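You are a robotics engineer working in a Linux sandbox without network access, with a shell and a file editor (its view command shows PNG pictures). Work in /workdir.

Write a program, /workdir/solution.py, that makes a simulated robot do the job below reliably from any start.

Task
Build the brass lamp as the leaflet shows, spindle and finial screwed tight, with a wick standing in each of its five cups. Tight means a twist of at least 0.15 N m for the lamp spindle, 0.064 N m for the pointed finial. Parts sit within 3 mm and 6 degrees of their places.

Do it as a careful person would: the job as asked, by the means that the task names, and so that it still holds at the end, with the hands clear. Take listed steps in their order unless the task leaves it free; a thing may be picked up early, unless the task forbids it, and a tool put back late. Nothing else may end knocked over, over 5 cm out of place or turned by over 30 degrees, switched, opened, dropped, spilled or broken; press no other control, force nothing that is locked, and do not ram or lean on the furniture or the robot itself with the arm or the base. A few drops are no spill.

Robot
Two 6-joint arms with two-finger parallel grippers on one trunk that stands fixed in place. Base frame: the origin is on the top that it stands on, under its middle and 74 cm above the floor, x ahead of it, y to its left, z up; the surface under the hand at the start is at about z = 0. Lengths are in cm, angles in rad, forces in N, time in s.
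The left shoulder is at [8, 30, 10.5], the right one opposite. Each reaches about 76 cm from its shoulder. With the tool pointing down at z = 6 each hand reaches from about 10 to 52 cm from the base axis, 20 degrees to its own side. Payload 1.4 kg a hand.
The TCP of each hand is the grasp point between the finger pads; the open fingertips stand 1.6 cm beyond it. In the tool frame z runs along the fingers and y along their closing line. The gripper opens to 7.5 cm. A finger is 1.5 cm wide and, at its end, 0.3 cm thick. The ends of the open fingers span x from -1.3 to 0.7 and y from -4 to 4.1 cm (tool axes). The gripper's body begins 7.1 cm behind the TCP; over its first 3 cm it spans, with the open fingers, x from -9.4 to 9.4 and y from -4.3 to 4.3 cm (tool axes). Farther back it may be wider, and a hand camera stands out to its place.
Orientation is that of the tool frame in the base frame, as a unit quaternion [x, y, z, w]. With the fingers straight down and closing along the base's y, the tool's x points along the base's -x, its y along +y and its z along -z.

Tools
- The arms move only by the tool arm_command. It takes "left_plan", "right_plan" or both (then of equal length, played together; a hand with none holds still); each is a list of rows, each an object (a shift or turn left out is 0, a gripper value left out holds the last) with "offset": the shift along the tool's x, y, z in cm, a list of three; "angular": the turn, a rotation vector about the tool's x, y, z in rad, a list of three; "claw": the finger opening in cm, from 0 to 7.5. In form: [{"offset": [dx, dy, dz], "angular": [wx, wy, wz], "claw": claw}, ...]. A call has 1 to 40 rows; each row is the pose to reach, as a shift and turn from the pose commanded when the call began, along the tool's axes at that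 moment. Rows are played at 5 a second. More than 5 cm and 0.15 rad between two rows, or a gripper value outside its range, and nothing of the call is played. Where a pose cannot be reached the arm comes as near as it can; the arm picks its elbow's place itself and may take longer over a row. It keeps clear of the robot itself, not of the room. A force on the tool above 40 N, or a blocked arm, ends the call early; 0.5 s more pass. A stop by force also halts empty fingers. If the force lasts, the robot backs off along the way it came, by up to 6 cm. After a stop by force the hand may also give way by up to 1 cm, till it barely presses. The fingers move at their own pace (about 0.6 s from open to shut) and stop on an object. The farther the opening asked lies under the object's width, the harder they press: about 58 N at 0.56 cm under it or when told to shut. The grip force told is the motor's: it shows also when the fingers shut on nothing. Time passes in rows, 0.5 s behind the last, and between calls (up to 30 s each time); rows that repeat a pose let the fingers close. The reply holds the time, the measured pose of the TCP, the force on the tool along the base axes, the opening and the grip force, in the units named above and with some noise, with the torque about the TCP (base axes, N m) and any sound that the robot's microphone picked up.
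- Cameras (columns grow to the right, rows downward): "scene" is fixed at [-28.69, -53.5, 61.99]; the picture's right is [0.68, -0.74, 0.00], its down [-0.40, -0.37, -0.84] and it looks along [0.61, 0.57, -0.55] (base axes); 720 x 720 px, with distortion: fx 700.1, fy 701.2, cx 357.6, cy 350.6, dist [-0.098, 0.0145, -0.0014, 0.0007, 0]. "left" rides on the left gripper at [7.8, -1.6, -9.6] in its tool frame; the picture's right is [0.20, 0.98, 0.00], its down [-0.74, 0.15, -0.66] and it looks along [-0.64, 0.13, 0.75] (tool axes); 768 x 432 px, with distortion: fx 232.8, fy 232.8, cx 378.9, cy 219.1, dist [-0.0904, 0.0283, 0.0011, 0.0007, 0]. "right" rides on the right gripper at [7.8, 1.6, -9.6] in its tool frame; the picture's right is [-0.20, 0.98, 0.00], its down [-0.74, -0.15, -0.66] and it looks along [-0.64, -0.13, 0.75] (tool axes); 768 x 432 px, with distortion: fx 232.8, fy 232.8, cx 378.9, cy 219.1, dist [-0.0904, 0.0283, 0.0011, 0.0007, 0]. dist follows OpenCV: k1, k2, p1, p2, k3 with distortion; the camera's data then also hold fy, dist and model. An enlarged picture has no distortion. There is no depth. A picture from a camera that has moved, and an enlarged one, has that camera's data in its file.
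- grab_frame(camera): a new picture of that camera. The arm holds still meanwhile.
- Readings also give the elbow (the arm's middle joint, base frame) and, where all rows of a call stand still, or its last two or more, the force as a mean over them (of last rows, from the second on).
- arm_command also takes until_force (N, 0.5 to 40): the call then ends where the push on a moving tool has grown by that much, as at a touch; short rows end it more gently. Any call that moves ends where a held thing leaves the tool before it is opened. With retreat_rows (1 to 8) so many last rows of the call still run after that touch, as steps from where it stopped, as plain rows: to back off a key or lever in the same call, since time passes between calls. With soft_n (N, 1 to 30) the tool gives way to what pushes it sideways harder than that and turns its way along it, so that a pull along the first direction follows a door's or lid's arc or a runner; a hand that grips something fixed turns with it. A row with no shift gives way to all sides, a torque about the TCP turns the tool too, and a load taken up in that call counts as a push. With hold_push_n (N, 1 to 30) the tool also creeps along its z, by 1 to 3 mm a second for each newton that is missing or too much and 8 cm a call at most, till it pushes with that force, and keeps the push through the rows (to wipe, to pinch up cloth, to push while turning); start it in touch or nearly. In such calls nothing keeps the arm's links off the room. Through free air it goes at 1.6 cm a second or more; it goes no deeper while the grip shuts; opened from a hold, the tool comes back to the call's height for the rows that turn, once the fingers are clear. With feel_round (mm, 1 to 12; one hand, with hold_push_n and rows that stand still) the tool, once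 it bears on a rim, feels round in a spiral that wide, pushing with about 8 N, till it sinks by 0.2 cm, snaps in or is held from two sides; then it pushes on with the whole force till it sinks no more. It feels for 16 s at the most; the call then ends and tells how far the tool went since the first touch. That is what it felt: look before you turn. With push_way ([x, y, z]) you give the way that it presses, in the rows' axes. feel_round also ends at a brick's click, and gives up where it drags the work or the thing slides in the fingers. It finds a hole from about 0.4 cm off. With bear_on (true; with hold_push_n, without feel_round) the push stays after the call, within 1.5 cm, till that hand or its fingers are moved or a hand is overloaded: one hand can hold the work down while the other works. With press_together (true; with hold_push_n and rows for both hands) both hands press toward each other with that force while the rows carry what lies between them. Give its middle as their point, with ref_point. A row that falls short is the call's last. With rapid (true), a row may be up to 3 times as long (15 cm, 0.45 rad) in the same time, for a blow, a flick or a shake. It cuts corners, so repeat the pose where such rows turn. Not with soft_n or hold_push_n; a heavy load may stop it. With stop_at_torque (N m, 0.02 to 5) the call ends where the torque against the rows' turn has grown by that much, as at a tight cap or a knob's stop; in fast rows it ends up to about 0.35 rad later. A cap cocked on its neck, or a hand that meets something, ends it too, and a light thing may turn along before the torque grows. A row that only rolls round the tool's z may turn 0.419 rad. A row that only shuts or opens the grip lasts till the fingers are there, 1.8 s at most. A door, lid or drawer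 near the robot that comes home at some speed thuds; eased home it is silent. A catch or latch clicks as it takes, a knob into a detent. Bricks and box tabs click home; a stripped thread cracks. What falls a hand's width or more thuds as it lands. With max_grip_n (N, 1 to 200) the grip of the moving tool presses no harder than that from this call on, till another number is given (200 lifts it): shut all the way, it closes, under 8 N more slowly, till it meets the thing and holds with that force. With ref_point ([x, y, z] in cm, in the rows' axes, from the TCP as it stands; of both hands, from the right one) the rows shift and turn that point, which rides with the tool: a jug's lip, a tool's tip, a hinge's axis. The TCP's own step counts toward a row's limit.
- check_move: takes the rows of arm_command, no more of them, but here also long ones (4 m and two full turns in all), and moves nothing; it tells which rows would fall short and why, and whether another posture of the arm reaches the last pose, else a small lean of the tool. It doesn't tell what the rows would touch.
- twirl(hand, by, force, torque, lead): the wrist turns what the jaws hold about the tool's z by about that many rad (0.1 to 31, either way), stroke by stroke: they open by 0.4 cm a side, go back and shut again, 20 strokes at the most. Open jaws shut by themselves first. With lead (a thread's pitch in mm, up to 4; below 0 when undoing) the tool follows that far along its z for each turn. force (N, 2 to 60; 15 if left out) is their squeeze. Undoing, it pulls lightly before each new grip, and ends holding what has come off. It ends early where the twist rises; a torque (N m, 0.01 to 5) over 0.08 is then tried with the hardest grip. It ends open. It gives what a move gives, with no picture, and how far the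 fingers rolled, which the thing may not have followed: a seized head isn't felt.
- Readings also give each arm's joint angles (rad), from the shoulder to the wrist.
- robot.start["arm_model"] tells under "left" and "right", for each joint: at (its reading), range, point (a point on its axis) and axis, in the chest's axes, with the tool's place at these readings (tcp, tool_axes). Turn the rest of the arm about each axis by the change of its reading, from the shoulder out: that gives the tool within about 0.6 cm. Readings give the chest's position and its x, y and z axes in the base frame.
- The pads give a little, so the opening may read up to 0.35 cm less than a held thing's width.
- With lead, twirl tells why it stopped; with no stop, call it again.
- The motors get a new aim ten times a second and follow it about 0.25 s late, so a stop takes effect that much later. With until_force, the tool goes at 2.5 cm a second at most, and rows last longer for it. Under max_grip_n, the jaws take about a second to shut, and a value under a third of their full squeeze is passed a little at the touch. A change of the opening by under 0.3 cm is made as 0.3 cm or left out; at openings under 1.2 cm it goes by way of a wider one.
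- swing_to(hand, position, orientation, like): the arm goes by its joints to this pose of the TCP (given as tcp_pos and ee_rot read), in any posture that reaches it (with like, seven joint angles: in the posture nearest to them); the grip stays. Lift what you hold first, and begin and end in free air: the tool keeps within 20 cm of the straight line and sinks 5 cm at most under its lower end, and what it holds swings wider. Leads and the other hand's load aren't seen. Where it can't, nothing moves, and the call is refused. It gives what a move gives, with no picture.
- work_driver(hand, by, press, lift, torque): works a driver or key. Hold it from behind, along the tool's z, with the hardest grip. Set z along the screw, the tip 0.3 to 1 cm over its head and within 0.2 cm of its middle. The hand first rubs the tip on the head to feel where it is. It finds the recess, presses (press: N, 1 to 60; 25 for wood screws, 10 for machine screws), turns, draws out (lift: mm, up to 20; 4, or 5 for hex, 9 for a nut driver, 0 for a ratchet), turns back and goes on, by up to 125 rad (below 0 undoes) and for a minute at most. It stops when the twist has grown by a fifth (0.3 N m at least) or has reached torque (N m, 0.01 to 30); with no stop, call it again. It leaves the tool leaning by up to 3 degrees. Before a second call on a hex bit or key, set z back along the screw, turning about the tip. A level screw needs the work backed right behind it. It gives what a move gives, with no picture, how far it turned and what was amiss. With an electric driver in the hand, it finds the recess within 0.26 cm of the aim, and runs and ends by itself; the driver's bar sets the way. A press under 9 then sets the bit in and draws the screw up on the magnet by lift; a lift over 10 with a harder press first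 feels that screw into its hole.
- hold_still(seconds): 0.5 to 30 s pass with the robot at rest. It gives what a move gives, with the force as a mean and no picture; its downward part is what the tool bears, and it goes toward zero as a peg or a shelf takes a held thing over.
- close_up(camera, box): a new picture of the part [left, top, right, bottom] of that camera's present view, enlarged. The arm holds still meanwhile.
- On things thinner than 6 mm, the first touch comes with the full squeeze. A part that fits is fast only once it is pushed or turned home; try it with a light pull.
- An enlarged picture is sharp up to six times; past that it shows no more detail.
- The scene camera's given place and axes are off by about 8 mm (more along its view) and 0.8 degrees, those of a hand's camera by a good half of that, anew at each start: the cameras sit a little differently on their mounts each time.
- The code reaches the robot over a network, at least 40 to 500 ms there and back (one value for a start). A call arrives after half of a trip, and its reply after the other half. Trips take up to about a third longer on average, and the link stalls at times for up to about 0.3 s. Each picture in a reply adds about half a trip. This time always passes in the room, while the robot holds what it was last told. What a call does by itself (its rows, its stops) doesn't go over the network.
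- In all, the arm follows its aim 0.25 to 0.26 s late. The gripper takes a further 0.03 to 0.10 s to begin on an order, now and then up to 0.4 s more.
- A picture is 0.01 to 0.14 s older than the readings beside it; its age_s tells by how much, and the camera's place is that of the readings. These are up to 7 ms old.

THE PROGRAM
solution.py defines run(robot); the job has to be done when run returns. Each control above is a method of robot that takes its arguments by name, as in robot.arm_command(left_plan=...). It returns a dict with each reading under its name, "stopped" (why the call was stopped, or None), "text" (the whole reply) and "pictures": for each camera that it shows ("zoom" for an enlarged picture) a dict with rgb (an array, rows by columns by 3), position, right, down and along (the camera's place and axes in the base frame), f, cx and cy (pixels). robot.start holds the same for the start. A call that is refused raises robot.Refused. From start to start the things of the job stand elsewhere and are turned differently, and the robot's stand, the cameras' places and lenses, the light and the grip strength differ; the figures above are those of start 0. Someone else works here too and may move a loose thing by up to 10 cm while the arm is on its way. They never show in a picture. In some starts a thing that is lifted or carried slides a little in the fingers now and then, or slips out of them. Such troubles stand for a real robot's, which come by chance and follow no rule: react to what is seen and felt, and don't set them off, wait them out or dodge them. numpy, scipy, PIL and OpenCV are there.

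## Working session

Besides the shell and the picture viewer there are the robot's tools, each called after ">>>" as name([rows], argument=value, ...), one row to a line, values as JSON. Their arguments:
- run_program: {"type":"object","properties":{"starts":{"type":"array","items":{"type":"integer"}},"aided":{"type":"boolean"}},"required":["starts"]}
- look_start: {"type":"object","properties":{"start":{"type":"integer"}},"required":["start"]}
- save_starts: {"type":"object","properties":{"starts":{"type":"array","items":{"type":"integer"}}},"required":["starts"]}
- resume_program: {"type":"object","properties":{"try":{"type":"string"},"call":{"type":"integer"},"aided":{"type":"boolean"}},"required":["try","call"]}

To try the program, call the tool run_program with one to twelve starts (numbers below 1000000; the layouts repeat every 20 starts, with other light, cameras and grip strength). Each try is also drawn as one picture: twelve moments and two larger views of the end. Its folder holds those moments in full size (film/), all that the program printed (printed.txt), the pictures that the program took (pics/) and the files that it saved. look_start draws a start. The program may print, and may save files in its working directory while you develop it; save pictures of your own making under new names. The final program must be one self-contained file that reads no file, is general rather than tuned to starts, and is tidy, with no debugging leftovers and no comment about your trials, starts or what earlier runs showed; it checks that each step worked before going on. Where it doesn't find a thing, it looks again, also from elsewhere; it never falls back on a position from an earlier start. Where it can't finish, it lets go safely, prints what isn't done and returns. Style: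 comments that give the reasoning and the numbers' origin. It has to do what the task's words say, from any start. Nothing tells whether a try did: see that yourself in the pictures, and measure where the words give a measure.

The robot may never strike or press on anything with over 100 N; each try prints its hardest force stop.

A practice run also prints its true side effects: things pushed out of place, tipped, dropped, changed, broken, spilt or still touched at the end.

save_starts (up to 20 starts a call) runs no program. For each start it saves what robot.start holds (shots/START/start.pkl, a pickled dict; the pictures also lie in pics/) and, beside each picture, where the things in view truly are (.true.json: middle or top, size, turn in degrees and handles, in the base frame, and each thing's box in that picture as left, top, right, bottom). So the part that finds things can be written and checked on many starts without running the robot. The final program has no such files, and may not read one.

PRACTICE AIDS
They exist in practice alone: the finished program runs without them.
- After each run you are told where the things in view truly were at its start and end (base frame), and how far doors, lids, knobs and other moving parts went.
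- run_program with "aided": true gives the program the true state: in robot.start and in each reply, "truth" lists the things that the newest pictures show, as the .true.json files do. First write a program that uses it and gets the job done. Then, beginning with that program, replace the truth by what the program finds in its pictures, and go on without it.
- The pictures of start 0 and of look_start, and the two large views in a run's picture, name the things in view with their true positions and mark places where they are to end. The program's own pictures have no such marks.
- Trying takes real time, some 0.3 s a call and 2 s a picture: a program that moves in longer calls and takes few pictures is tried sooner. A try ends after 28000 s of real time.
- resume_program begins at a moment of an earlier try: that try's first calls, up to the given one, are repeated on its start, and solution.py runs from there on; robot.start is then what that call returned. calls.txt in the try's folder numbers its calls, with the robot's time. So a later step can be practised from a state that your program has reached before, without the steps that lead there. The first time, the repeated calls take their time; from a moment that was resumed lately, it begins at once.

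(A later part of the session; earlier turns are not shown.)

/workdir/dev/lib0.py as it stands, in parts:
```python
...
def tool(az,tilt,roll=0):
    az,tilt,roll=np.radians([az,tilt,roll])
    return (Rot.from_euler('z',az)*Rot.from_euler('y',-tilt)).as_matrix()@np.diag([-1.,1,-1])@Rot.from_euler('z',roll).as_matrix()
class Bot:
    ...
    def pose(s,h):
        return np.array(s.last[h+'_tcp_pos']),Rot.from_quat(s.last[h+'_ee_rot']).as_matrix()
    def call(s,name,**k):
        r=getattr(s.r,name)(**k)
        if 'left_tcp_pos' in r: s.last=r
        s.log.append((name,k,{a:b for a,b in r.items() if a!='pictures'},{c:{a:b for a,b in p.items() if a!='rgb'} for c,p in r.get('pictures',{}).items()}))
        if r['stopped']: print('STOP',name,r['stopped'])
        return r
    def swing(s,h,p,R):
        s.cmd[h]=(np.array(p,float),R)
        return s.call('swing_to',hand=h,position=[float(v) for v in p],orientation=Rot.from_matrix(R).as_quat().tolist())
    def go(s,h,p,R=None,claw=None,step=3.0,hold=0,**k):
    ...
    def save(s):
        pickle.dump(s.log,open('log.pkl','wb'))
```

```bash
cd /workdir/runs/004_start3; ls . pics; head -c 9000 printed.txt | cut -c1-200; python3 -c "
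import cv2,glob,numpy as np
f=sorted(glob.glob('pics/*.png'))[-3:];print(f)
im=[cv2.imread(x) for x in f]
cv2.imwrite('/tmp/m.png',np.hstack([np.vstack(im[:2]),cv2.resize(im[2],(864,864))]))"
```

```text
.:
calls.txt
film
film.png
log.pkl
pics
printed.txt
solution.py

pics:
000_left.json
000_left.png
000_right.json
000_right.png
000_scene.json
000_scene.png
064_right.json
064_right.png
065_left.json
065_left.png
066_scene.json
066_scene.png
 t 1.4 cmd [30. 30. 20.] err [-0.51 -0.16 -0.19] rot [-0.65  1.65  0.16] F [1.9, 0.5, 0.6] q [0.0, -0.468, 0.0, 1.946, 1.079, 1.564, 0.009] gap 7.5
 t 2.9 cmd [ 30. -30.  20.] err [-0.55  0.09 -0.2 ] rot [ 0.65  1.76 -0.16] F [-0.2, -0.7, 0.3] q [-0.003, -0.468, 0.0, 1.946, 1.082, 1.562, 0.007] gap 7.5
 t 4.3 cmd [33.  4. 27.] err [ 0.09 -0.1   0.09] rot [-0.84 -0.13  0.33] F [-0.6, -0.5, -1.2] q [0.759, 0.028, 0.0, 1.319, 1.084, 1.552, -0.01] gap 7.5
time: 4.3
left_tcp_pos: [33.09, 3.9, 27.09]
left_ee_rot: [0.355, 0.868, -0.136, 0.32]
left_force: [-0.6, -0.5, -1.2]
left_wrist_torque: [0.0, 0.01, 0.05]
left_finger_gap: 7.5
left_grasp_force: 0.1
left_joint angles: [0.759, 0.028, 0.0, 1.319, 1.084, 1.552, -0.01]
left_elbow: [8.01, 28.07, 36.91]
right_tcp_pos: [29.75, -29.93, 19.93]
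right_ee_rot: [0.003, 0.956, 0.004, 0.295]
right_force: [1.1, 0.5, 1.0]
right_wrist_torque: [-0.02, 0.01, 0.0]
right_finger_gap: 7.5
right_grasp_force: 0.1
right_joint angles: [-0.002, -0.471, 0.0, 1.95, 1.063, 1.566, 0.007]
right_elbow: [-3.99, -29.99, 34.0]
chest position: [0.01, -0.01, 10.51]
chest axes: [[1.0, 0.0, 0.0], [0.0, 1.0, 0.0], [0.0, 0.0, 1.0]]
[]
 t 5.2 cmd [33.  4. 27.] err [ 0.05 -0.19  0.07] rot [-0.69  0.04  0.1 ] F [-1.3, 0.8, -2.4] q [0.761, 0.031, 0.0, 1.314, 1.087, 1.55, -0.012] gap 7.5
time: 5.2
left_tcp_pos: [33.05, 3.81, 27.07]
left_ee_rot: [0.357, 0.868, -0.136, 0.318]
left_force: [-1.3, 0.8, -2.4]
left_mean force: [-1.47, 1.3, -1.84]
left_wrist_torque: [-0.01, -0.03, 0.0]
left_finger_gap: 7.5
left_grasp_force: 0.1
left_joint angles: [0.761, 0.031, 0.0, 1.314, 1.087, 1.55, -0.012]
left_elbow: [8.01, 28.0, 36.91]
right_tcp_pos: [29.75, -29.92, 19.93]
right_ee_rot: [0.003, 0.956, 0.004, 0.295]
right_force: [1.2, -1.3, 1.5]
right_mean force: [0.8, -0.38, 0.9]
right_wrist_torque: [0.02, 0.0, 0.02]
right_finger_gap: 7.5
right_grasp_force: 0.1
right_joint angles: [-0.002, -0.471, 0.0, 1.951, 1.063, 1.566, 0.007]
right_elbow: [-3.99, -29.99, 34.0]
left joints allow a turn about the tool's z of: [2.094, -2.094]
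chest position: [0.01, -0.01, 10.51]
chest axes: [[1.0, 0.0, 0.0], [0.0, 1.0, 0.0], [0.0, 0.0, 1.0]]
[]
 t 7.9 cmd [33.  4. 27.] err [ 0.05 -0.19  0.08] rot [-0.65 -0.13  0.11] F [-2.4, 0.5, -1.6] q [0.761, 0.031, 0.0, 1.314, 1.089, 1.55, -0.012] gap 7.5
ax0 t 8.8 cmd [33.15  4.   27.  ] err [ 0.07 -0.12  0.11] rot [-0.53 -0.14  0.18] F [-1.3, 0.4, -1.6] q [0.757, 0.035, 0.0, 1.309, 1.089, 1.55, -0.016] gap 7.5
ax0 t 9.7 cmd [33.3  4.  27. ] err [ 0.1  -0.15  0.1 ] rot [-0.47 -0.16  0.32] F [-0.8, 0.7, -1.7] q [0.756, 0.042, 0.0, 1.302, 1.091, 1.55, -0.017] gap 7.5
ax0 t 10.6 cmd [33.45  4.   27.  ] err [ 0.04 -0.04  0.1 ] rot [-0.51 -0.26  0.34] F [-1.6, -0.7, -0.3] q [0.752, 0.042, 0.0, 1.304, 1.091, 1.55, -0.019] gap 7.5
ax0 t 11.5 cmd [33.6  4.  27. ] err [ 0.13 -0.1   0.06] rot [-0.37 -0.21  0.36] F [-1.8, 0.5, -2.1] q [0.749, 0.049, 0.0, 1.295, 1.091, 1.55, -0.021] gap 7.5
ax0 t 12.4 cmd [33.75  4.   27.  ] err [ 0.1  -0.02  0.09] rot [-0.35 -0.33  0.51] F [-1.6, 0.6, -1.6] q [0.745, 0.051, 0.0, 1.293, 1.091, 1.55, -0.024] gap 7.5
ax0 t 13.3 cmd [33.9  4.  27. ] err [ 0.11 -0.06  0.12] rot [-0.35 -0.33  0.51] F [-1.8, 1.4, -1.8] q [0.744, 0.056, 0.0, 1.286, 1.091, 1.55, -0.026] gap 7.5
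ax0 t 14.2 cmd [34.05  4.   27.  ] err [ 0.13 -0.04 -0.02] rot [-0.29 -0.2   0.53] F [-1.4, 0.8, -1.7] q [0.738, 0.061, 0.0, 1.285, 1.093, 1.546, -0.03] gap 7.5
ax0 t 15.2 cmd [34.2  4.  27. ] err [ 0.11  0.   -0.03] rot [-0.29 -0.2   0.53] F [-1.9, 1.3, -1.6] q [0.737, 0.065, 0.0, 1.283, 1.093, 1.545, -0.031] gap 7.5
ax0 t 16.1 cmd [34.05  4.   27.  ] err [ 0.21 -0.08  0.09] rot [-0.31 -0.35  0.41] F [1.7, -0.9, -0.3] q [0.738, 0.063, 0.0, 1.281, 1.093, 1.545, -0.031] gap 7.5
ax0 t 17.0 cmd [33.9  4.  27. ] err [ 0.31 -0.12  0.09] rot [-0.31 -0.35  0.41] F [0.9, -1.1, 1.1] q [0.74, 0.063, 0.0, 1.281, 1.093, 1.545, -0.031] gap 7.5
ax0 t 18.0 cmd [33.75  4.   27.  ] err [ 0.29 -0.13  0.05] rot [-0.18 -0.33  0.05] F [2.2, -1.0, 1.5] q [0.744, 0.059, 0.0, 1.285, 1.093, 1.545, -0.031] gap 7.5
ax0 t 18.9 cmd [33.6  4.  27. ] err [ 0.32 -0.16  0.02] rot [-0.24 -0.3  -0.08] F [1.6, -1.1, 1.0] q [0.745, 0.058, 0.0, 1.288, 1.093, 1.545, -0.031] gap 7.5
ax0 t 19.8 cmd [33.45  4.   27.  ] err [ 0.2  -0.21  0.09] rot [-0.28 -0.33 -0.36] F [0.1, -1.2, 0.7] q [0.75, 0.051, 0.0, 1.293, 1.093, 1.546, -0.031] gap 7.5
ax0 t 20.7 cmd [33.3  4.  27. ] err [ 0.2  -0.2   0.09] rot [-0.26 -0.38 -0.5 ] F [1.3, -0.4, 1.0] q [0.754, 0.045, 0.0, 1.299, 1.091, 1.546, -0.031] gap 7.5
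ax0 t 21.6 cmd [33.15  4.   27.  ] err [ 0.23 -0.23  0.04] rot [-0.22 -0.39 -0.6 ] F [1.5, -1.2, 2.0] q [0.757, 0.044, 0.0, 1.302, 1.091, 1.546, -0.031] gap 7.5
ax0 t 22.5 cmd [33.  4. 27.] err [ 0.14 -0.15 -0.02] rot [-0.15 -0.31 -0.71] F [0.0, -0.6, 0.5] q [0.759, 0.035, 0.0, 1.312, 1.091, 1.546, -0.03] gap 7.5
ax1 t 23.4 cmd [33.    4.15 27.  ] err [ 0.17 -0.27  0.01] rot [-0.2  -0.17 -0.76] F [1.7, -0.9, 1.7] q [0.757, 0.035, 0.0, 1.312, 1.091, 1.546, -0.03] gap 7.5
ax1 t 24.3 cmd [33.   4.3 27. ] err [ 0.19 -0.25  0.05] rot [-0.32 -0.24 -0.55] F [1.4, -0.9, 1.5] q [0.754, 0.031, 0.0, 1.314, 1.091, 1.546, -0.03] gap 7.5
ax1 t 25.2 cmd [33.    4.45 27.  ] err [ 0.23 -0.23  0.02] rot [-0.32 -0.31 -0.26] F [0.9, -0.8, 1.9] q [0.75, 0.028, 0.0, 1.319, 1.091, 1.545, -0.03] gap 7.5
ax1 t 26.1 cmd [33.   4.6 27. ] err [ 0.24 -0.14  0.07] rot [-0.27 -0.29  0.02] F [0.5, -1.3, 1.1] q [0.745, 0.023, 0.0, 1.323, 1.091, 1.545, -0.031] gap 7.5
ax1 t 27.0 cmd [33.    4.75 27.  ] err [ 0.25 -0.19  0.12] rot [-0.35 -0.37  0.13] F [1.3, -1.6, 0.7] q [0.742, 0.019, 0.0, 1.325, 1.093, 1.545, -0.031] gap 7.5
ax1 t 27.9 cmd [33.   4.9 27. ] err [ 0.25 -0.2   0.07] rot [-0.33 -0.22  0.26] F [1.5, -0.7, 1.9] q [0.74, 0.016, 0.0, 1.33, 1.091, 1.545, -0.031] gap 7.5
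ax1 t 28.8 cmd [33.    5.05 27.  ] err [ 0.28 -0.19  0.12] rot [-0.31 -0.35  0.41] F [0.9, -0.9, 1.9] q [0.737, 0.012, 0.0, 1.33, 1.093, 1.543, -0.031] gap 7.5
ax1 t 29.6 cmd [33.   5.2 27. ] err [ 0.3  -0.13  0.01] rot [-0.19 -0.24  0.57] F [0.9, -1.2, 0.8] q [0.731, 0.009, 0.0, 1.339, 1.093, 1.543, -0.035] gap 7.5
ax1 t 30.6 cmd [33.    5.05 27.  ] err [ 0.2  -0.07  0.  ] rot [-0.13 -0.3   0.33] F [-0.1, 0.2, -0.4] q [0.735, 0.009, 0.0, 1.337, 1.093, 1.543, -0.035] gap 7.5
ax1 t 31.4 cmd [33.   4.9 27. ] err [0.17 0.02 0.07] rot [-0.2  -0.28  0.19] F [-1.0, 0.5, -1.8] q [0.737, 0.009, 0.0, 1.337, 1.093, 1.543, -0.035] gap 7.5
ax1 t 32.3 cmd [33.    4.75 27.  ] err [0.1  0.04 0.04] rot [-0.18 -0.33  0.05] F [-0.9, 0.9, -2.0] q [0.742, 0.01, 0.0, 1.335, 1.093, 1.543, -0.035] gap 7.5
ax1 t 33.2 cmd [33.   4.6 27. ] err [0.15 0.03 0.16] rot [-0.29 -0.44 -0.11] F [-0.6, 2.1, -1.3] q [0.744, 0.016, 0.0, 1.328, 1.093, 1.543, -0.035] gap 7.5
ax1 t 34.1 cmd [33.    4.45 27.  ] err [ 0.1  -0.    0.17] rot [-0.32 -0.43 -0.34] F [-0.4, 1.9, -1.6] q [0.749, 0.019, 0.0, 1.323, 1.093, 1.545, -0.033] gap 7.5
ax1 t 35.0 cmd [33.   4.3 27. ] err [ 0.12 -0.06  0.15] rot [-0.26 -0.38 -0.5 ] F [-0.9, 1.6, -1.9] q [0.752, 0.024, 0.0, 1.318, 1.093, 1.545, -0.033] gap 7.5
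ax1 t 35.9 cmd [33.    4.15 27.  ] err [ 0.11 -0.01  0.17] rot [-0.32 -0.35 -0.64] F [-1.3, 0.8, -1.6] q [0.754, 0.028, 0.0, 1.314, 1.093, 1.545, -0.033] gap 7.5
ax1 t 36.8 cmd [33.  4. 27.] err [ 0.07 -0.05  0.  ] rot [-0.1  -0.21 -0.73] F [-2.1, 1.5, -1.5] q [0.759, 0.031, 0.0, 1.314, 1.093, 1.545, -0.031] gap 7.5
ax2 t 37.7 cmd [33.    4.   27.15] err [ 0.04 -0.12  0.11] rot [-0.44 -0.46 -0.8 ] F [-1.0, 1.6, -1.5] q [0.761, 0.033, 0.0, 1.306, 1.094, 1.545, -0.03] gap 7.5
ax2 t 38.6 cmd [33.   4.  27.3] err [ 0.1  -0.18  0.09] rot [-0.44 -0.46 -0.8 ] F [-0.6, 1.9, -1.8] q [0.759, 0.038, 0.0, 1.295, 1.1, 1.546, -0.03] gap 7.5
ax2 t 39.5 cmd [33.    4.   27.45] err [ 0.04 -0.13  0.06] rot [-0.44 -0.46 -0.8 ] F [-1.8, 0.8, -2.2] q [0.759, 0.038, 0.0, 1.288, 1.108, 1.545, -0.03] gap 7.5
ax2 t 40.4 cmd [33.   4.  27.6] err [ 0.1  -0.13  0.09] rot [-0.44 -0.46 -0.8 ] F [-1.2, 1.3, -1.9] q [0.759, 0.044, 0.0, 1.274, 1.115, 1.545, -0.03] gap 7.5
ax2 t 41.3 cmd [33.    4.   27.75] err [ 0.15 -0.17  0.13] rot [-0.52 -0.55 -0.68] F [-1.1, 2.0, -1.5] q [0.759, 0.049, 0.0, 1.262, 1.122, 1.545, -0.03] gap 7.5
ax2 t 42.2 cmd [33.   4.  27.9] err [ 0.11 -0.14  0.13] rot [-0.44 -0.46 -0.8 ] F [-0.9, 1.7, -2.0] q [0.759, 0.049, 0.0, 1.255, 1.129, 1.545, -0.03] gap 7.5
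ax2 t 43.1 cmd [33.    4.   28.05] err [ 0.16 -0.19  0.11] rot [-0.48 -0.45 -0.7 ] F [-0.5, 1.0, -2.8] q [0.759, 0.056, 0.0, 1.243, 1.136, 1.545, -0.03] gap 7.5
ax2 t 44.1 cmd [33.   4.  28.2] err [ 0.08 -0.21  0.06] rot [-0.44 -0.46 -0.8 ] F [-0.8, 1.4, -1.0] q [0.761, 0.058, 0.0, 1.234, 1.143, 1.546, -0.028] gap 7.5
ax2 t 45.0 cmd [33.    4.   28.05] err [ 0.04 -0.13  0.04] rot [-0.16 -0.07 -0.78] F [1.2, -0.6, 1.1] q [0.759, 0.058, 0.0, 1.239, 1.145, 1.545, -0.028] gap 7.5
ax2 t 45.9 cmd [33.   4.  27.9] err [-0.02 -0.07 -0.12] rot [ 0.09  0.26 -0.71] F [1.3, -1.5, 1.1] q [0.761, 0.058, 0.0, 1.248, 1.145, 1.546, -0.028] gap 7.5
ax2 t 46.8 cmd [33.    
['pics/064_right.png', 'pics/065_left.png', 'pics/066_scene.png']
```

View /tmp/m.png

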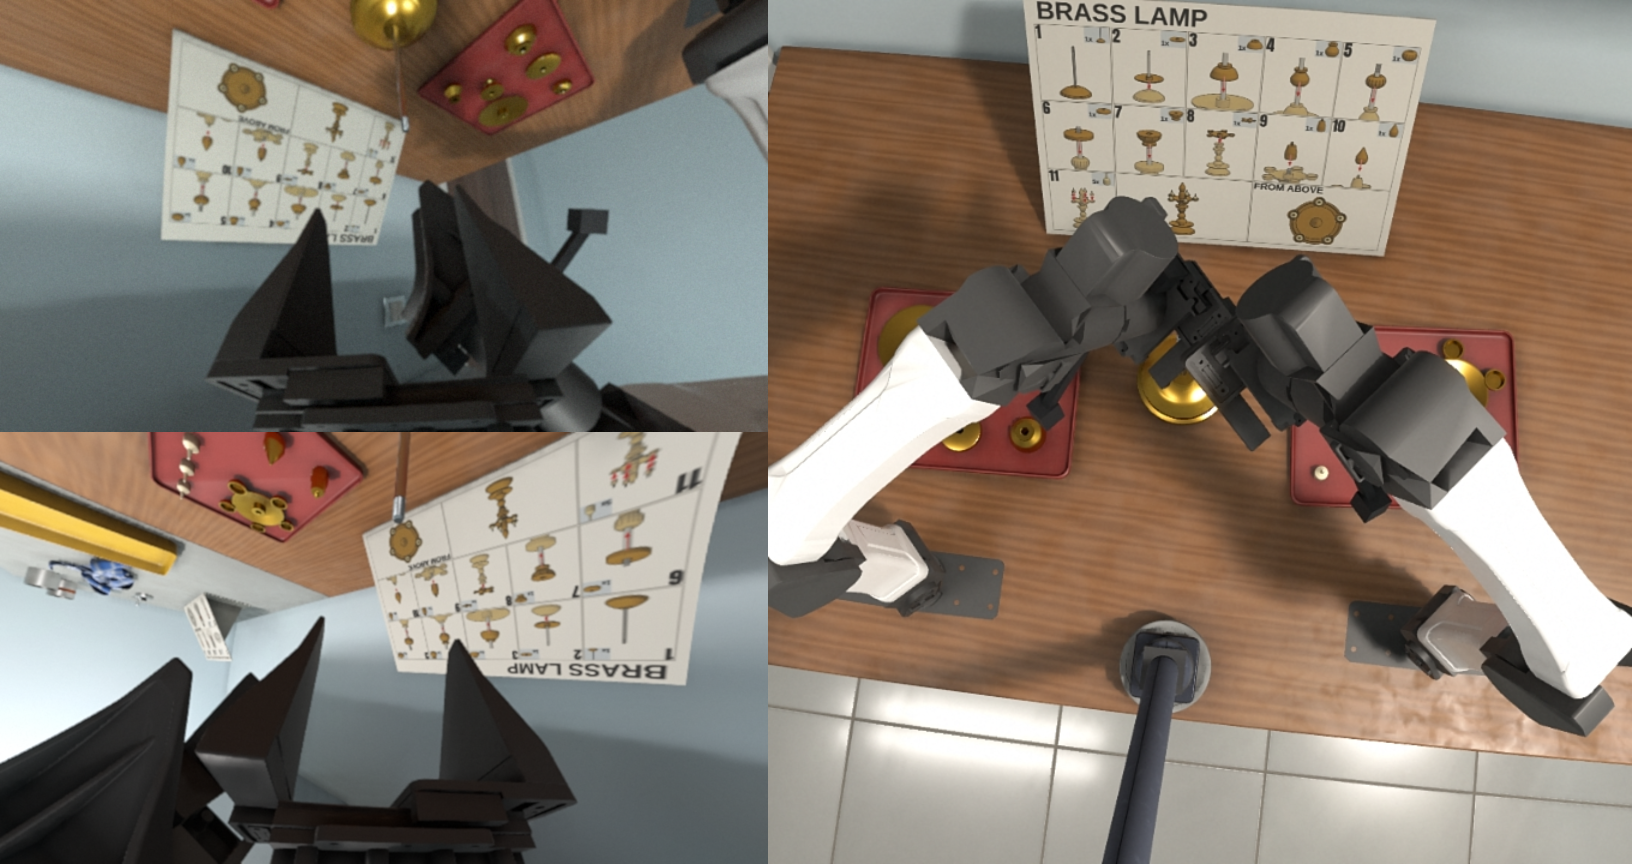

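```bash
cd /workdir; cat > dev/e2.py <<'E'
def proj(c,P):
    d=np.array(P)-c['position']; z=d@c['along']
    return np.array([c['f']*(d@c['right'])/z+c['cx'],c['f']*(d@c['down'])/z+c['cy']])
def run(robot):
    b=Bot(robot); sc=robot.start['pictures']['scene']
    b.swing('right',[28,-45,20],tool(-30,35))
    b.swing('left',[30,30,25],tool(0,35))
    def zoom(P,w):
        u,v=proj(sc,P); b.call('close_up',camera='scene',box=[int(u-w),int(v-w),int(u+w),int(v+w)])
    for roll,claw in ((0,7.5),(0,0.0),(90,3.0),(-90,3.0)):
        b.swing('left',[38,-2,32],tool(-45,90,roll))
        b.go('left',[38,-2,32],claw=claw,hold=5)
        zoom([33,3,32],110)
    b.go('left',[38,-2,32],claw=7.5,hold=5)
    rng=np.random.default_rng(0)
    for h,s in (('left',1),('right',-1)):
        if h=='right': b.swing('left',[28,45,25],tool(30,35))
        n=0
        while n<36:
            r=rng.uniform(20,45); az=rng.uniform(-70,10)*s
            p=np.array([6+r*np.cos(np.radians(az)),30*s+r*np.sin(np.radians(az)),rng.uniform(9,30)])
            if p[0]>41: continue
            if np.hypot(p[0]-33.3,p[1]-1.9)<22 and p[2]<24: continue
            R=tool(az+rng.uniform(-45,45),rng.uniform(5,45),rng.uniform(-15,15))
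            cam=R@np.array([-0.64,0.13*s,0.75])
            if cam[0]<0.35: continue
            try:
                p0=b.cmd[h][0]
                if max(p0[2],p[2])>=24 and min(p0[2],p[2])<24:
                    hi=p.copy() if p[2]<24 else p0.copy(); hi[2]=27
                    azh=np.degrees(np.arctan2(hi[1]-30*s,hi[0]-6))
                    b.swing(h,hi,tool(azh,45))
                b.swing(h,p,R)
            except robot.Refused as e:
                print('refused',str(e)[:100]); b.cmd[h]=b.pose(h); continue
            b.call('hold_still',seconds=0.5)
            b.call('grab_frame',camera=h); n+=1
            if n%6==0:
                for sg in (1,-1):
                    b.go(h,p,R@Rot.from_euler('xz',[0.1*sg,0.1*sg]).as_matrix()); b.go(h,p,R,hold=2); b.call('grab_frame',camera=h)
    b.save()
E
cat dev/lib0.py dev/e2.py > solution.py
```

```text
(no output)
```

>>> run_program(starts=[3], aided=true)

```text
start 3: the program ran to its end; ended at 345 s after 372 calls; force stops 0; side effects: none; picture: runs/005_start3/film.png
truly, at the start (base frame, cm): lamp foot middle [33.3, 1.9, 9.2], turned 37.0 degrees; drip dish middle [33.8, 34.3, 1.2], turned -88.0 degrees; bell piece middle [24.4, 19.5, 1.5], turned -88.0 degrees; vase piece middle [36.4, 19.5, 2.0], turned -88.0 degrees; fluted ball middle [23.0, 35.5, 1.4], turned -88.0 degrees; wide ring middle [23.9, 27.5, 1.0], turned -88.0 degrees; lotus piece middle [31.7, 24.6, 1.5], turned -88.0 degrees; five-cup oil dish middle [35.5, -30.3, 1.1], turned -86.0 degrees; ghee wick middle [23.6, -15.4, 1.9], turned 94.0 degrees; ghee wick middle [24.0, -20.3, 1.9], turned 94.0 degrees; ghee wick middle [24.4, -25.3, 1.9], turned 94.0 degrees; ghee wick middle [24.8, -30.3, 1.9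], turned 94.0 degrees; ghee wick middle [25.2, -35.3, 1.9], turned 94.0 degrees; lamp spindle middle [37.4, -15.8, 2.6], turned 94.0 degrees; pointed finial middle [30.9, -16.3, 2.4], turned 94.0 degrees; red tray middle [31.6, -24.8, 0.6], turned -86.0 degrees
truly, at the end (base frame, cm): lamp foot middle [33.3, 1.9, 9.2], turned 37.0 degrees; drip dish middle [33.8, 34.3, 1.2], turned -88.0 degrees; bell piece middle [24.4, 19.5, 1.5], turned -88.0 degrees; vase piece middle [36.4, 19.5, 2.0], turned -88.0 degrees; fluted ball middle [23.0, 35.5, 1.4], turned -88.0 degrees; wide ring middle [23.9, 27.5, 1.0], turned -88.0 degrees; lotus piece middle [31.7, 24.6, 1.5], turned -88.0 degrees; five-cup oil dish middle [35.5, -30.3, 1.1], turned -86.0 degrees; ghee wick middle [23.6, -15.4, 1.9], turned 94.0 degrees; ghee wick middle [24.0, -20.3, 1.9], turned 94.0 degrees; ghee wick middle [24.4, -25.3, 1.9], turned 94.0 degrees; ghee wick middle [24.8, -30.3, 1.9], turned 94.0 degrees; ghee wick middle [25.2, -35.3, 1.9], turned 94.0 degrees; lamp spindle middle [37.4, -15.8, 2.6], turned 94.0 degrees; pointed finial middle [30.9, -16.3, 2.4], turned 94.0 degrees; red tray middle [31.6, -24.8, 0.6], turned -86.0 degrees
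refused it found no way there; nothing moved
refused it found no way there; nothing moved
refused it found no way there; nothing moved
refused it found no way there; nothing moved
refused it found no way there; nothing moved
refused it found no way there; nothing moved
refused it found no way there; nothing moved
refused it found no way there; nothing moved
refused it found no way there; nothing moved
refused it found no way there; nothing moved
refused it found no way there; nothing moved
refused it found no way there; nothing moved
refused it found no way there; nothing moved
refused it found no way there; nothing moved
refused it found no way there; nothing moved
refused it found no way there; nothing moved
refused it found no way there; nothing moved
refused it found no way there; nothing moved
refused it found no way there; nothing moved
refused it found no way there; nothing moved
refused it found no way there; nothing moved
refused it found no way there; nothing moved
refused it found no way there; nothing moved
```

```bash
cd /workdir/runs/005_start3; cat > /workdir/dev/mont.py <<'E'
import sys,cv2,numpy as np
def mont(ims,cols,w=None,out='/tmp/m.png'):
    ims=[cv2.imread(i) if isinstance(i,str) else i for i in ims]
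    if w: ims=[cv2.resize(i,(w,int(i.shape[0]*w/i.shape[1])),interpolation=cv2.INTER_AREA) for i in ims]
    H=max(i.shape[0] for i in ims); W=max(i.shape[1] for i in ims)
    rows=(len(ims)+cols-1)//cols; M=np.zeros((rows*H,cols*W,3),np.uint8)
    for k,i in enumerate(ims): M[k//cols*H:k//cols*H+i.shape[0],k%cols*W:k%cols*W+i.shape[1]]=i
    cv2.imwrite(out,M)
if __name__=='__main__': mont(sys.argv[3:],int(sys.argv[1]),int(sys.argv[2]))
E
python3 /workdir/dev/mont.py 2 0 pics/*zoom.png; cat pics/*zoom.json; ls pics | grep png | wc -l
```

```text
{"position": [6.2, -3.21, 105.86], "right": [0.1057, -0.9944, 0.0], "down": [-0.9762, -0.1038, -0.1904], "along": [0.1894, 0.0201, -0.9817], "f": 2436.8, "cx": 467.2, "cy": 763.8, "age_s": 0.107}{"position": [6.2, -3.21, 105.86], "right": [0.1057, -0.9944, 0.0], "down": [-0.9762, -0.1038, -0.1904], "along": [0.1894, 0.0201, -0.9817], "f": 2436.8, "cx": 467.2, "cy": 763.8, "age_s": 0.126}{"position": [6.2, -3.21, 105.86], "right": [0.1057, -0.9944, 0.0], "down": [-0.9762, -0.1038, -0.1904], "along": [0.1894, 0.0201, -0.9817], "f": 2436.8, "cx": 467.2, "cy": 763.8, "age_s": 0.083}{"position": [6.2, -3.21, 105.86], "right": [0.1057, -0.9944, 0.0], "down": [-0.9762, -0.1038, -0.1904], "along": [0.1894, 0.0201, -0.9817], "f": 2436.8, "cx": 467.2, "cy": 763.8, "age_s": 0.123}103
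```

View /tmp/m.png

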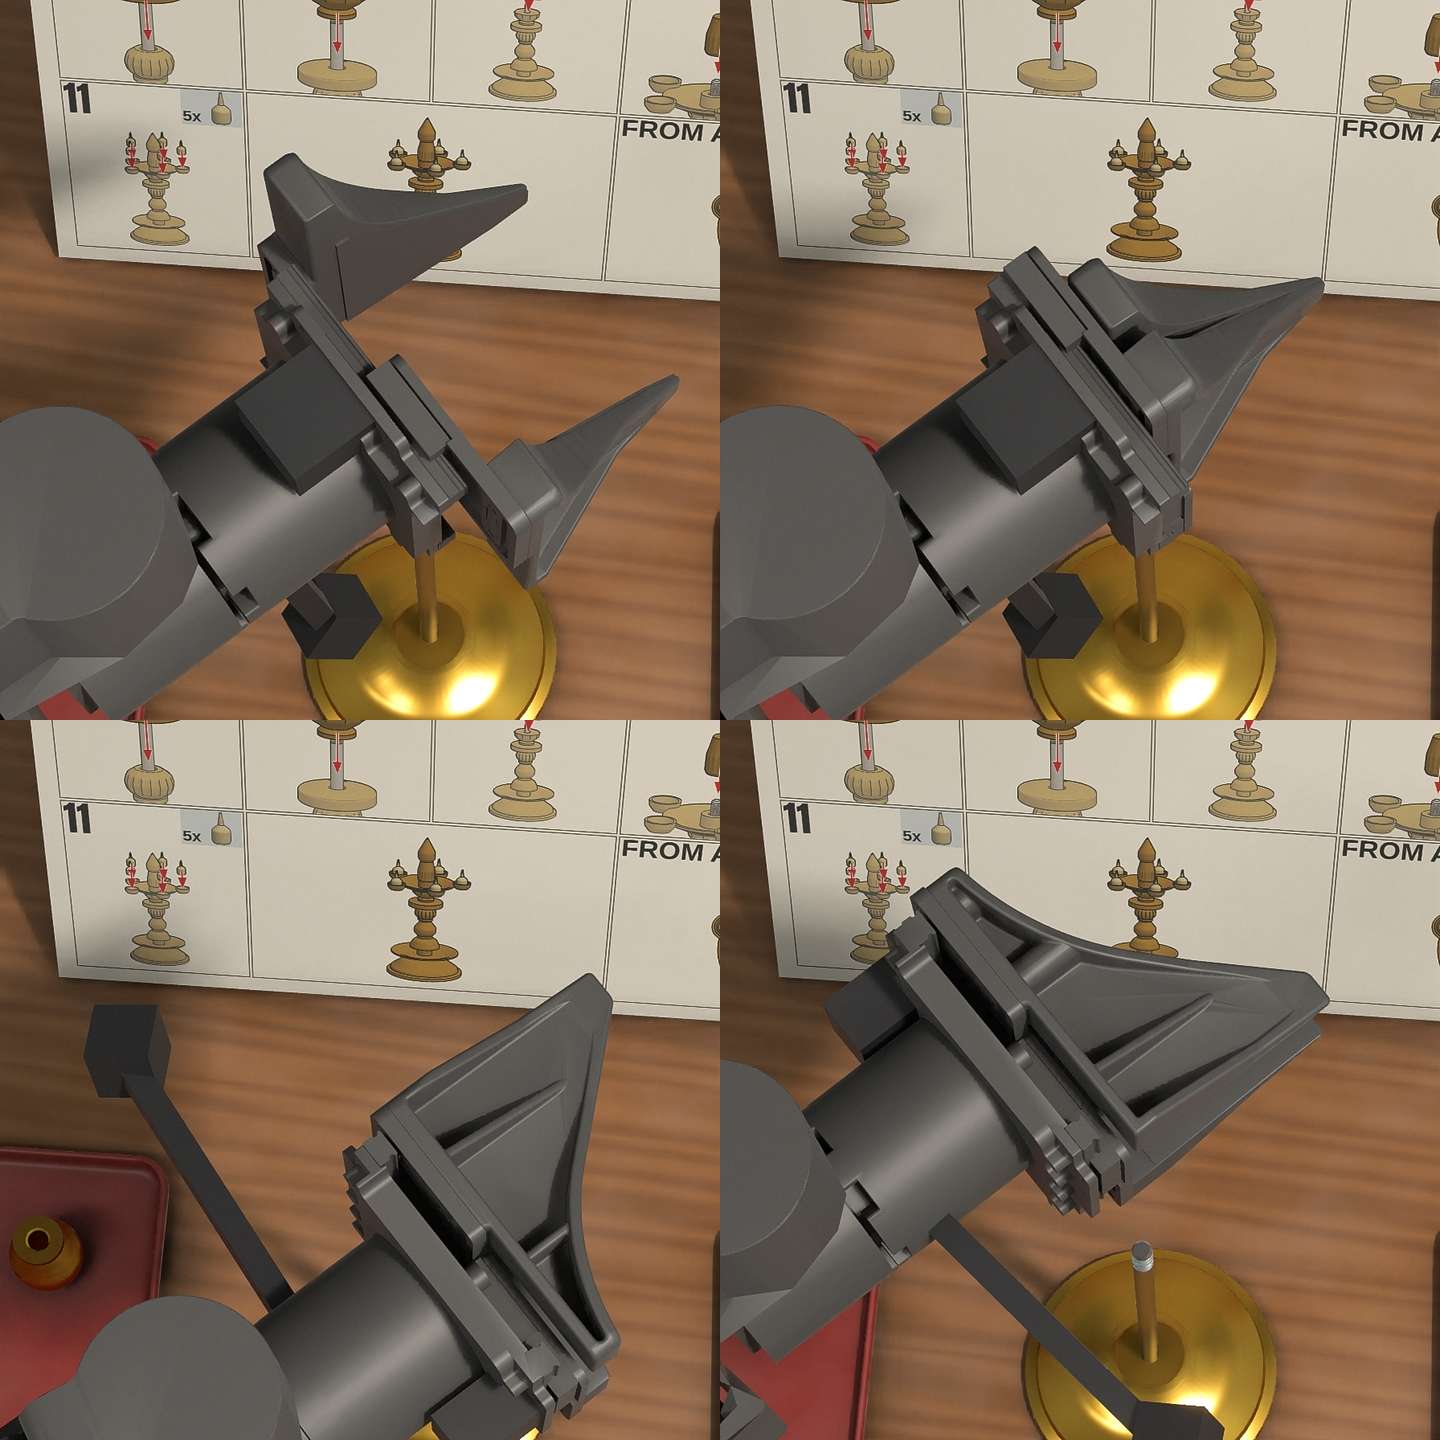

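```bash
cd /workdir/dev; cat > load.py <<'E'
import pickle,glob,json,numpy as np,cv2
from scipy.spatial.transform import Rotation as Rot
np.set_printoptions(precision=3,suppress=True,linewidth=170)
def frames(run):
    log=pickle.load(open(f'/workdir/runs/{run}/log.pkl','rb'))
    files=[f for f in sorted(glob.glob(f'/workdir/runs/{run}/pics/*.png'),key=lambda f:int(f.split('/')[-1].split('_')[0])) if '/000_' not in f]
    out=[];last=None;k=0
    for name,args,r,pics in log:
        if 'left_tcp_pos' in r: last=r
        for c,p in pics.items():
            out.append(dict(file=files[k],cam=args.get('camera'),pic=p,read=last,zoom=c=='zoom',truth=r.get('truth'))); k+=1
    assert k==len(files),(k,len(files))
    return out
def camR(p): 
    R=np.array([p['right'],p['down'],p['along']]).T
    u,_,v=np.linalg.svd(R); return u@v
def undist(p,uv):
    K=np.array([[p['f'],0,p['cx']],[0,p.get('fy',p['f']),p['cy']],[0,0,1.]])
    return cv2.undistortPointsIter(np.asarray(uv,float).reshape(-1,1,2),K,np.array(p.get('dist',np.zeros(5)),float),None,None,(3,30,1e-9)).reshape(-1,2)
E
cat > sfm.py <<'E'
from load import *
import sys
run=sys.argv[1]
F=[f for f in frames(run) if not f['zoom'] and f['cam']!='scene']
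sift=cv2.SIFT_create(2500,contrastThreshold=0.015)
for f in F:
    g=cv2.imread(f['file'],0); g2=cv2.resize(g,None,fx=1.0,fy=1.0)
    mask=np.ones_like(g)*255; 
    cv2.fillPoly(mask,[np.array([[170,432],[170,290],[300,160],[340,160],[345,310],[420,310],[420,160],[470,160],[580,280],[580,432]])],0)
    kp,de=sift.detectAndCompute(g,mask)
    f['uv']=np.array([k.pt for k in kp]); f['de']=np.sqrt(de/de.sum(1,keepdims=True)); f['xy']=undist(f['pic'],f['uv'])
    f['R']=camR(f['pic']); f['t']=np.array(f['pic']['position'])
pairs=[]
for i,a in enumerate(F):
    for j,b in enumerate(F[:i]):
        S=a['de']@b['de'].T; bi=S.argmax(1); part=np.partition(S,-2,axis=1)
        d1=np.sqrt(np.maximum(2-2*part[:,-1],0)); d2=np.sqrt(2-2*part[:,-2])
        ok=(d1<0.8*d2)&(S.argmax(0)[bi]==np.arange(len(bi)))
        ia=np.where(ok)[0]; ib=bi[ok]
        if len(ia)<25: continue
        E,inl=cv2.findFundamentalMat(a['xy'][ia]*233,b['xy'][ib]*233,cv2.FM_RANSAC,0.8,0.999)
        if inl is None or inl.sum()<25: continue
        inl=inl.ravel()>0; pairs.append((i,j,ia[inl],ib[inl]))
print(len(F),len(pairs))
for f in F: del f['de']
pickle.dump((F,pairs),open(f'/tmp/sfm_{run}.pkl','wb'))
E
time python3 sfm.py 005_start3; python3 mont.py 4 480 $(ls ../runs/005_start3/pics/*t.png | awk 'NR%8==3')
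```

```text
96 2138
real	1m1.988s
user	1m58.423s
sys	0m0.869s
```

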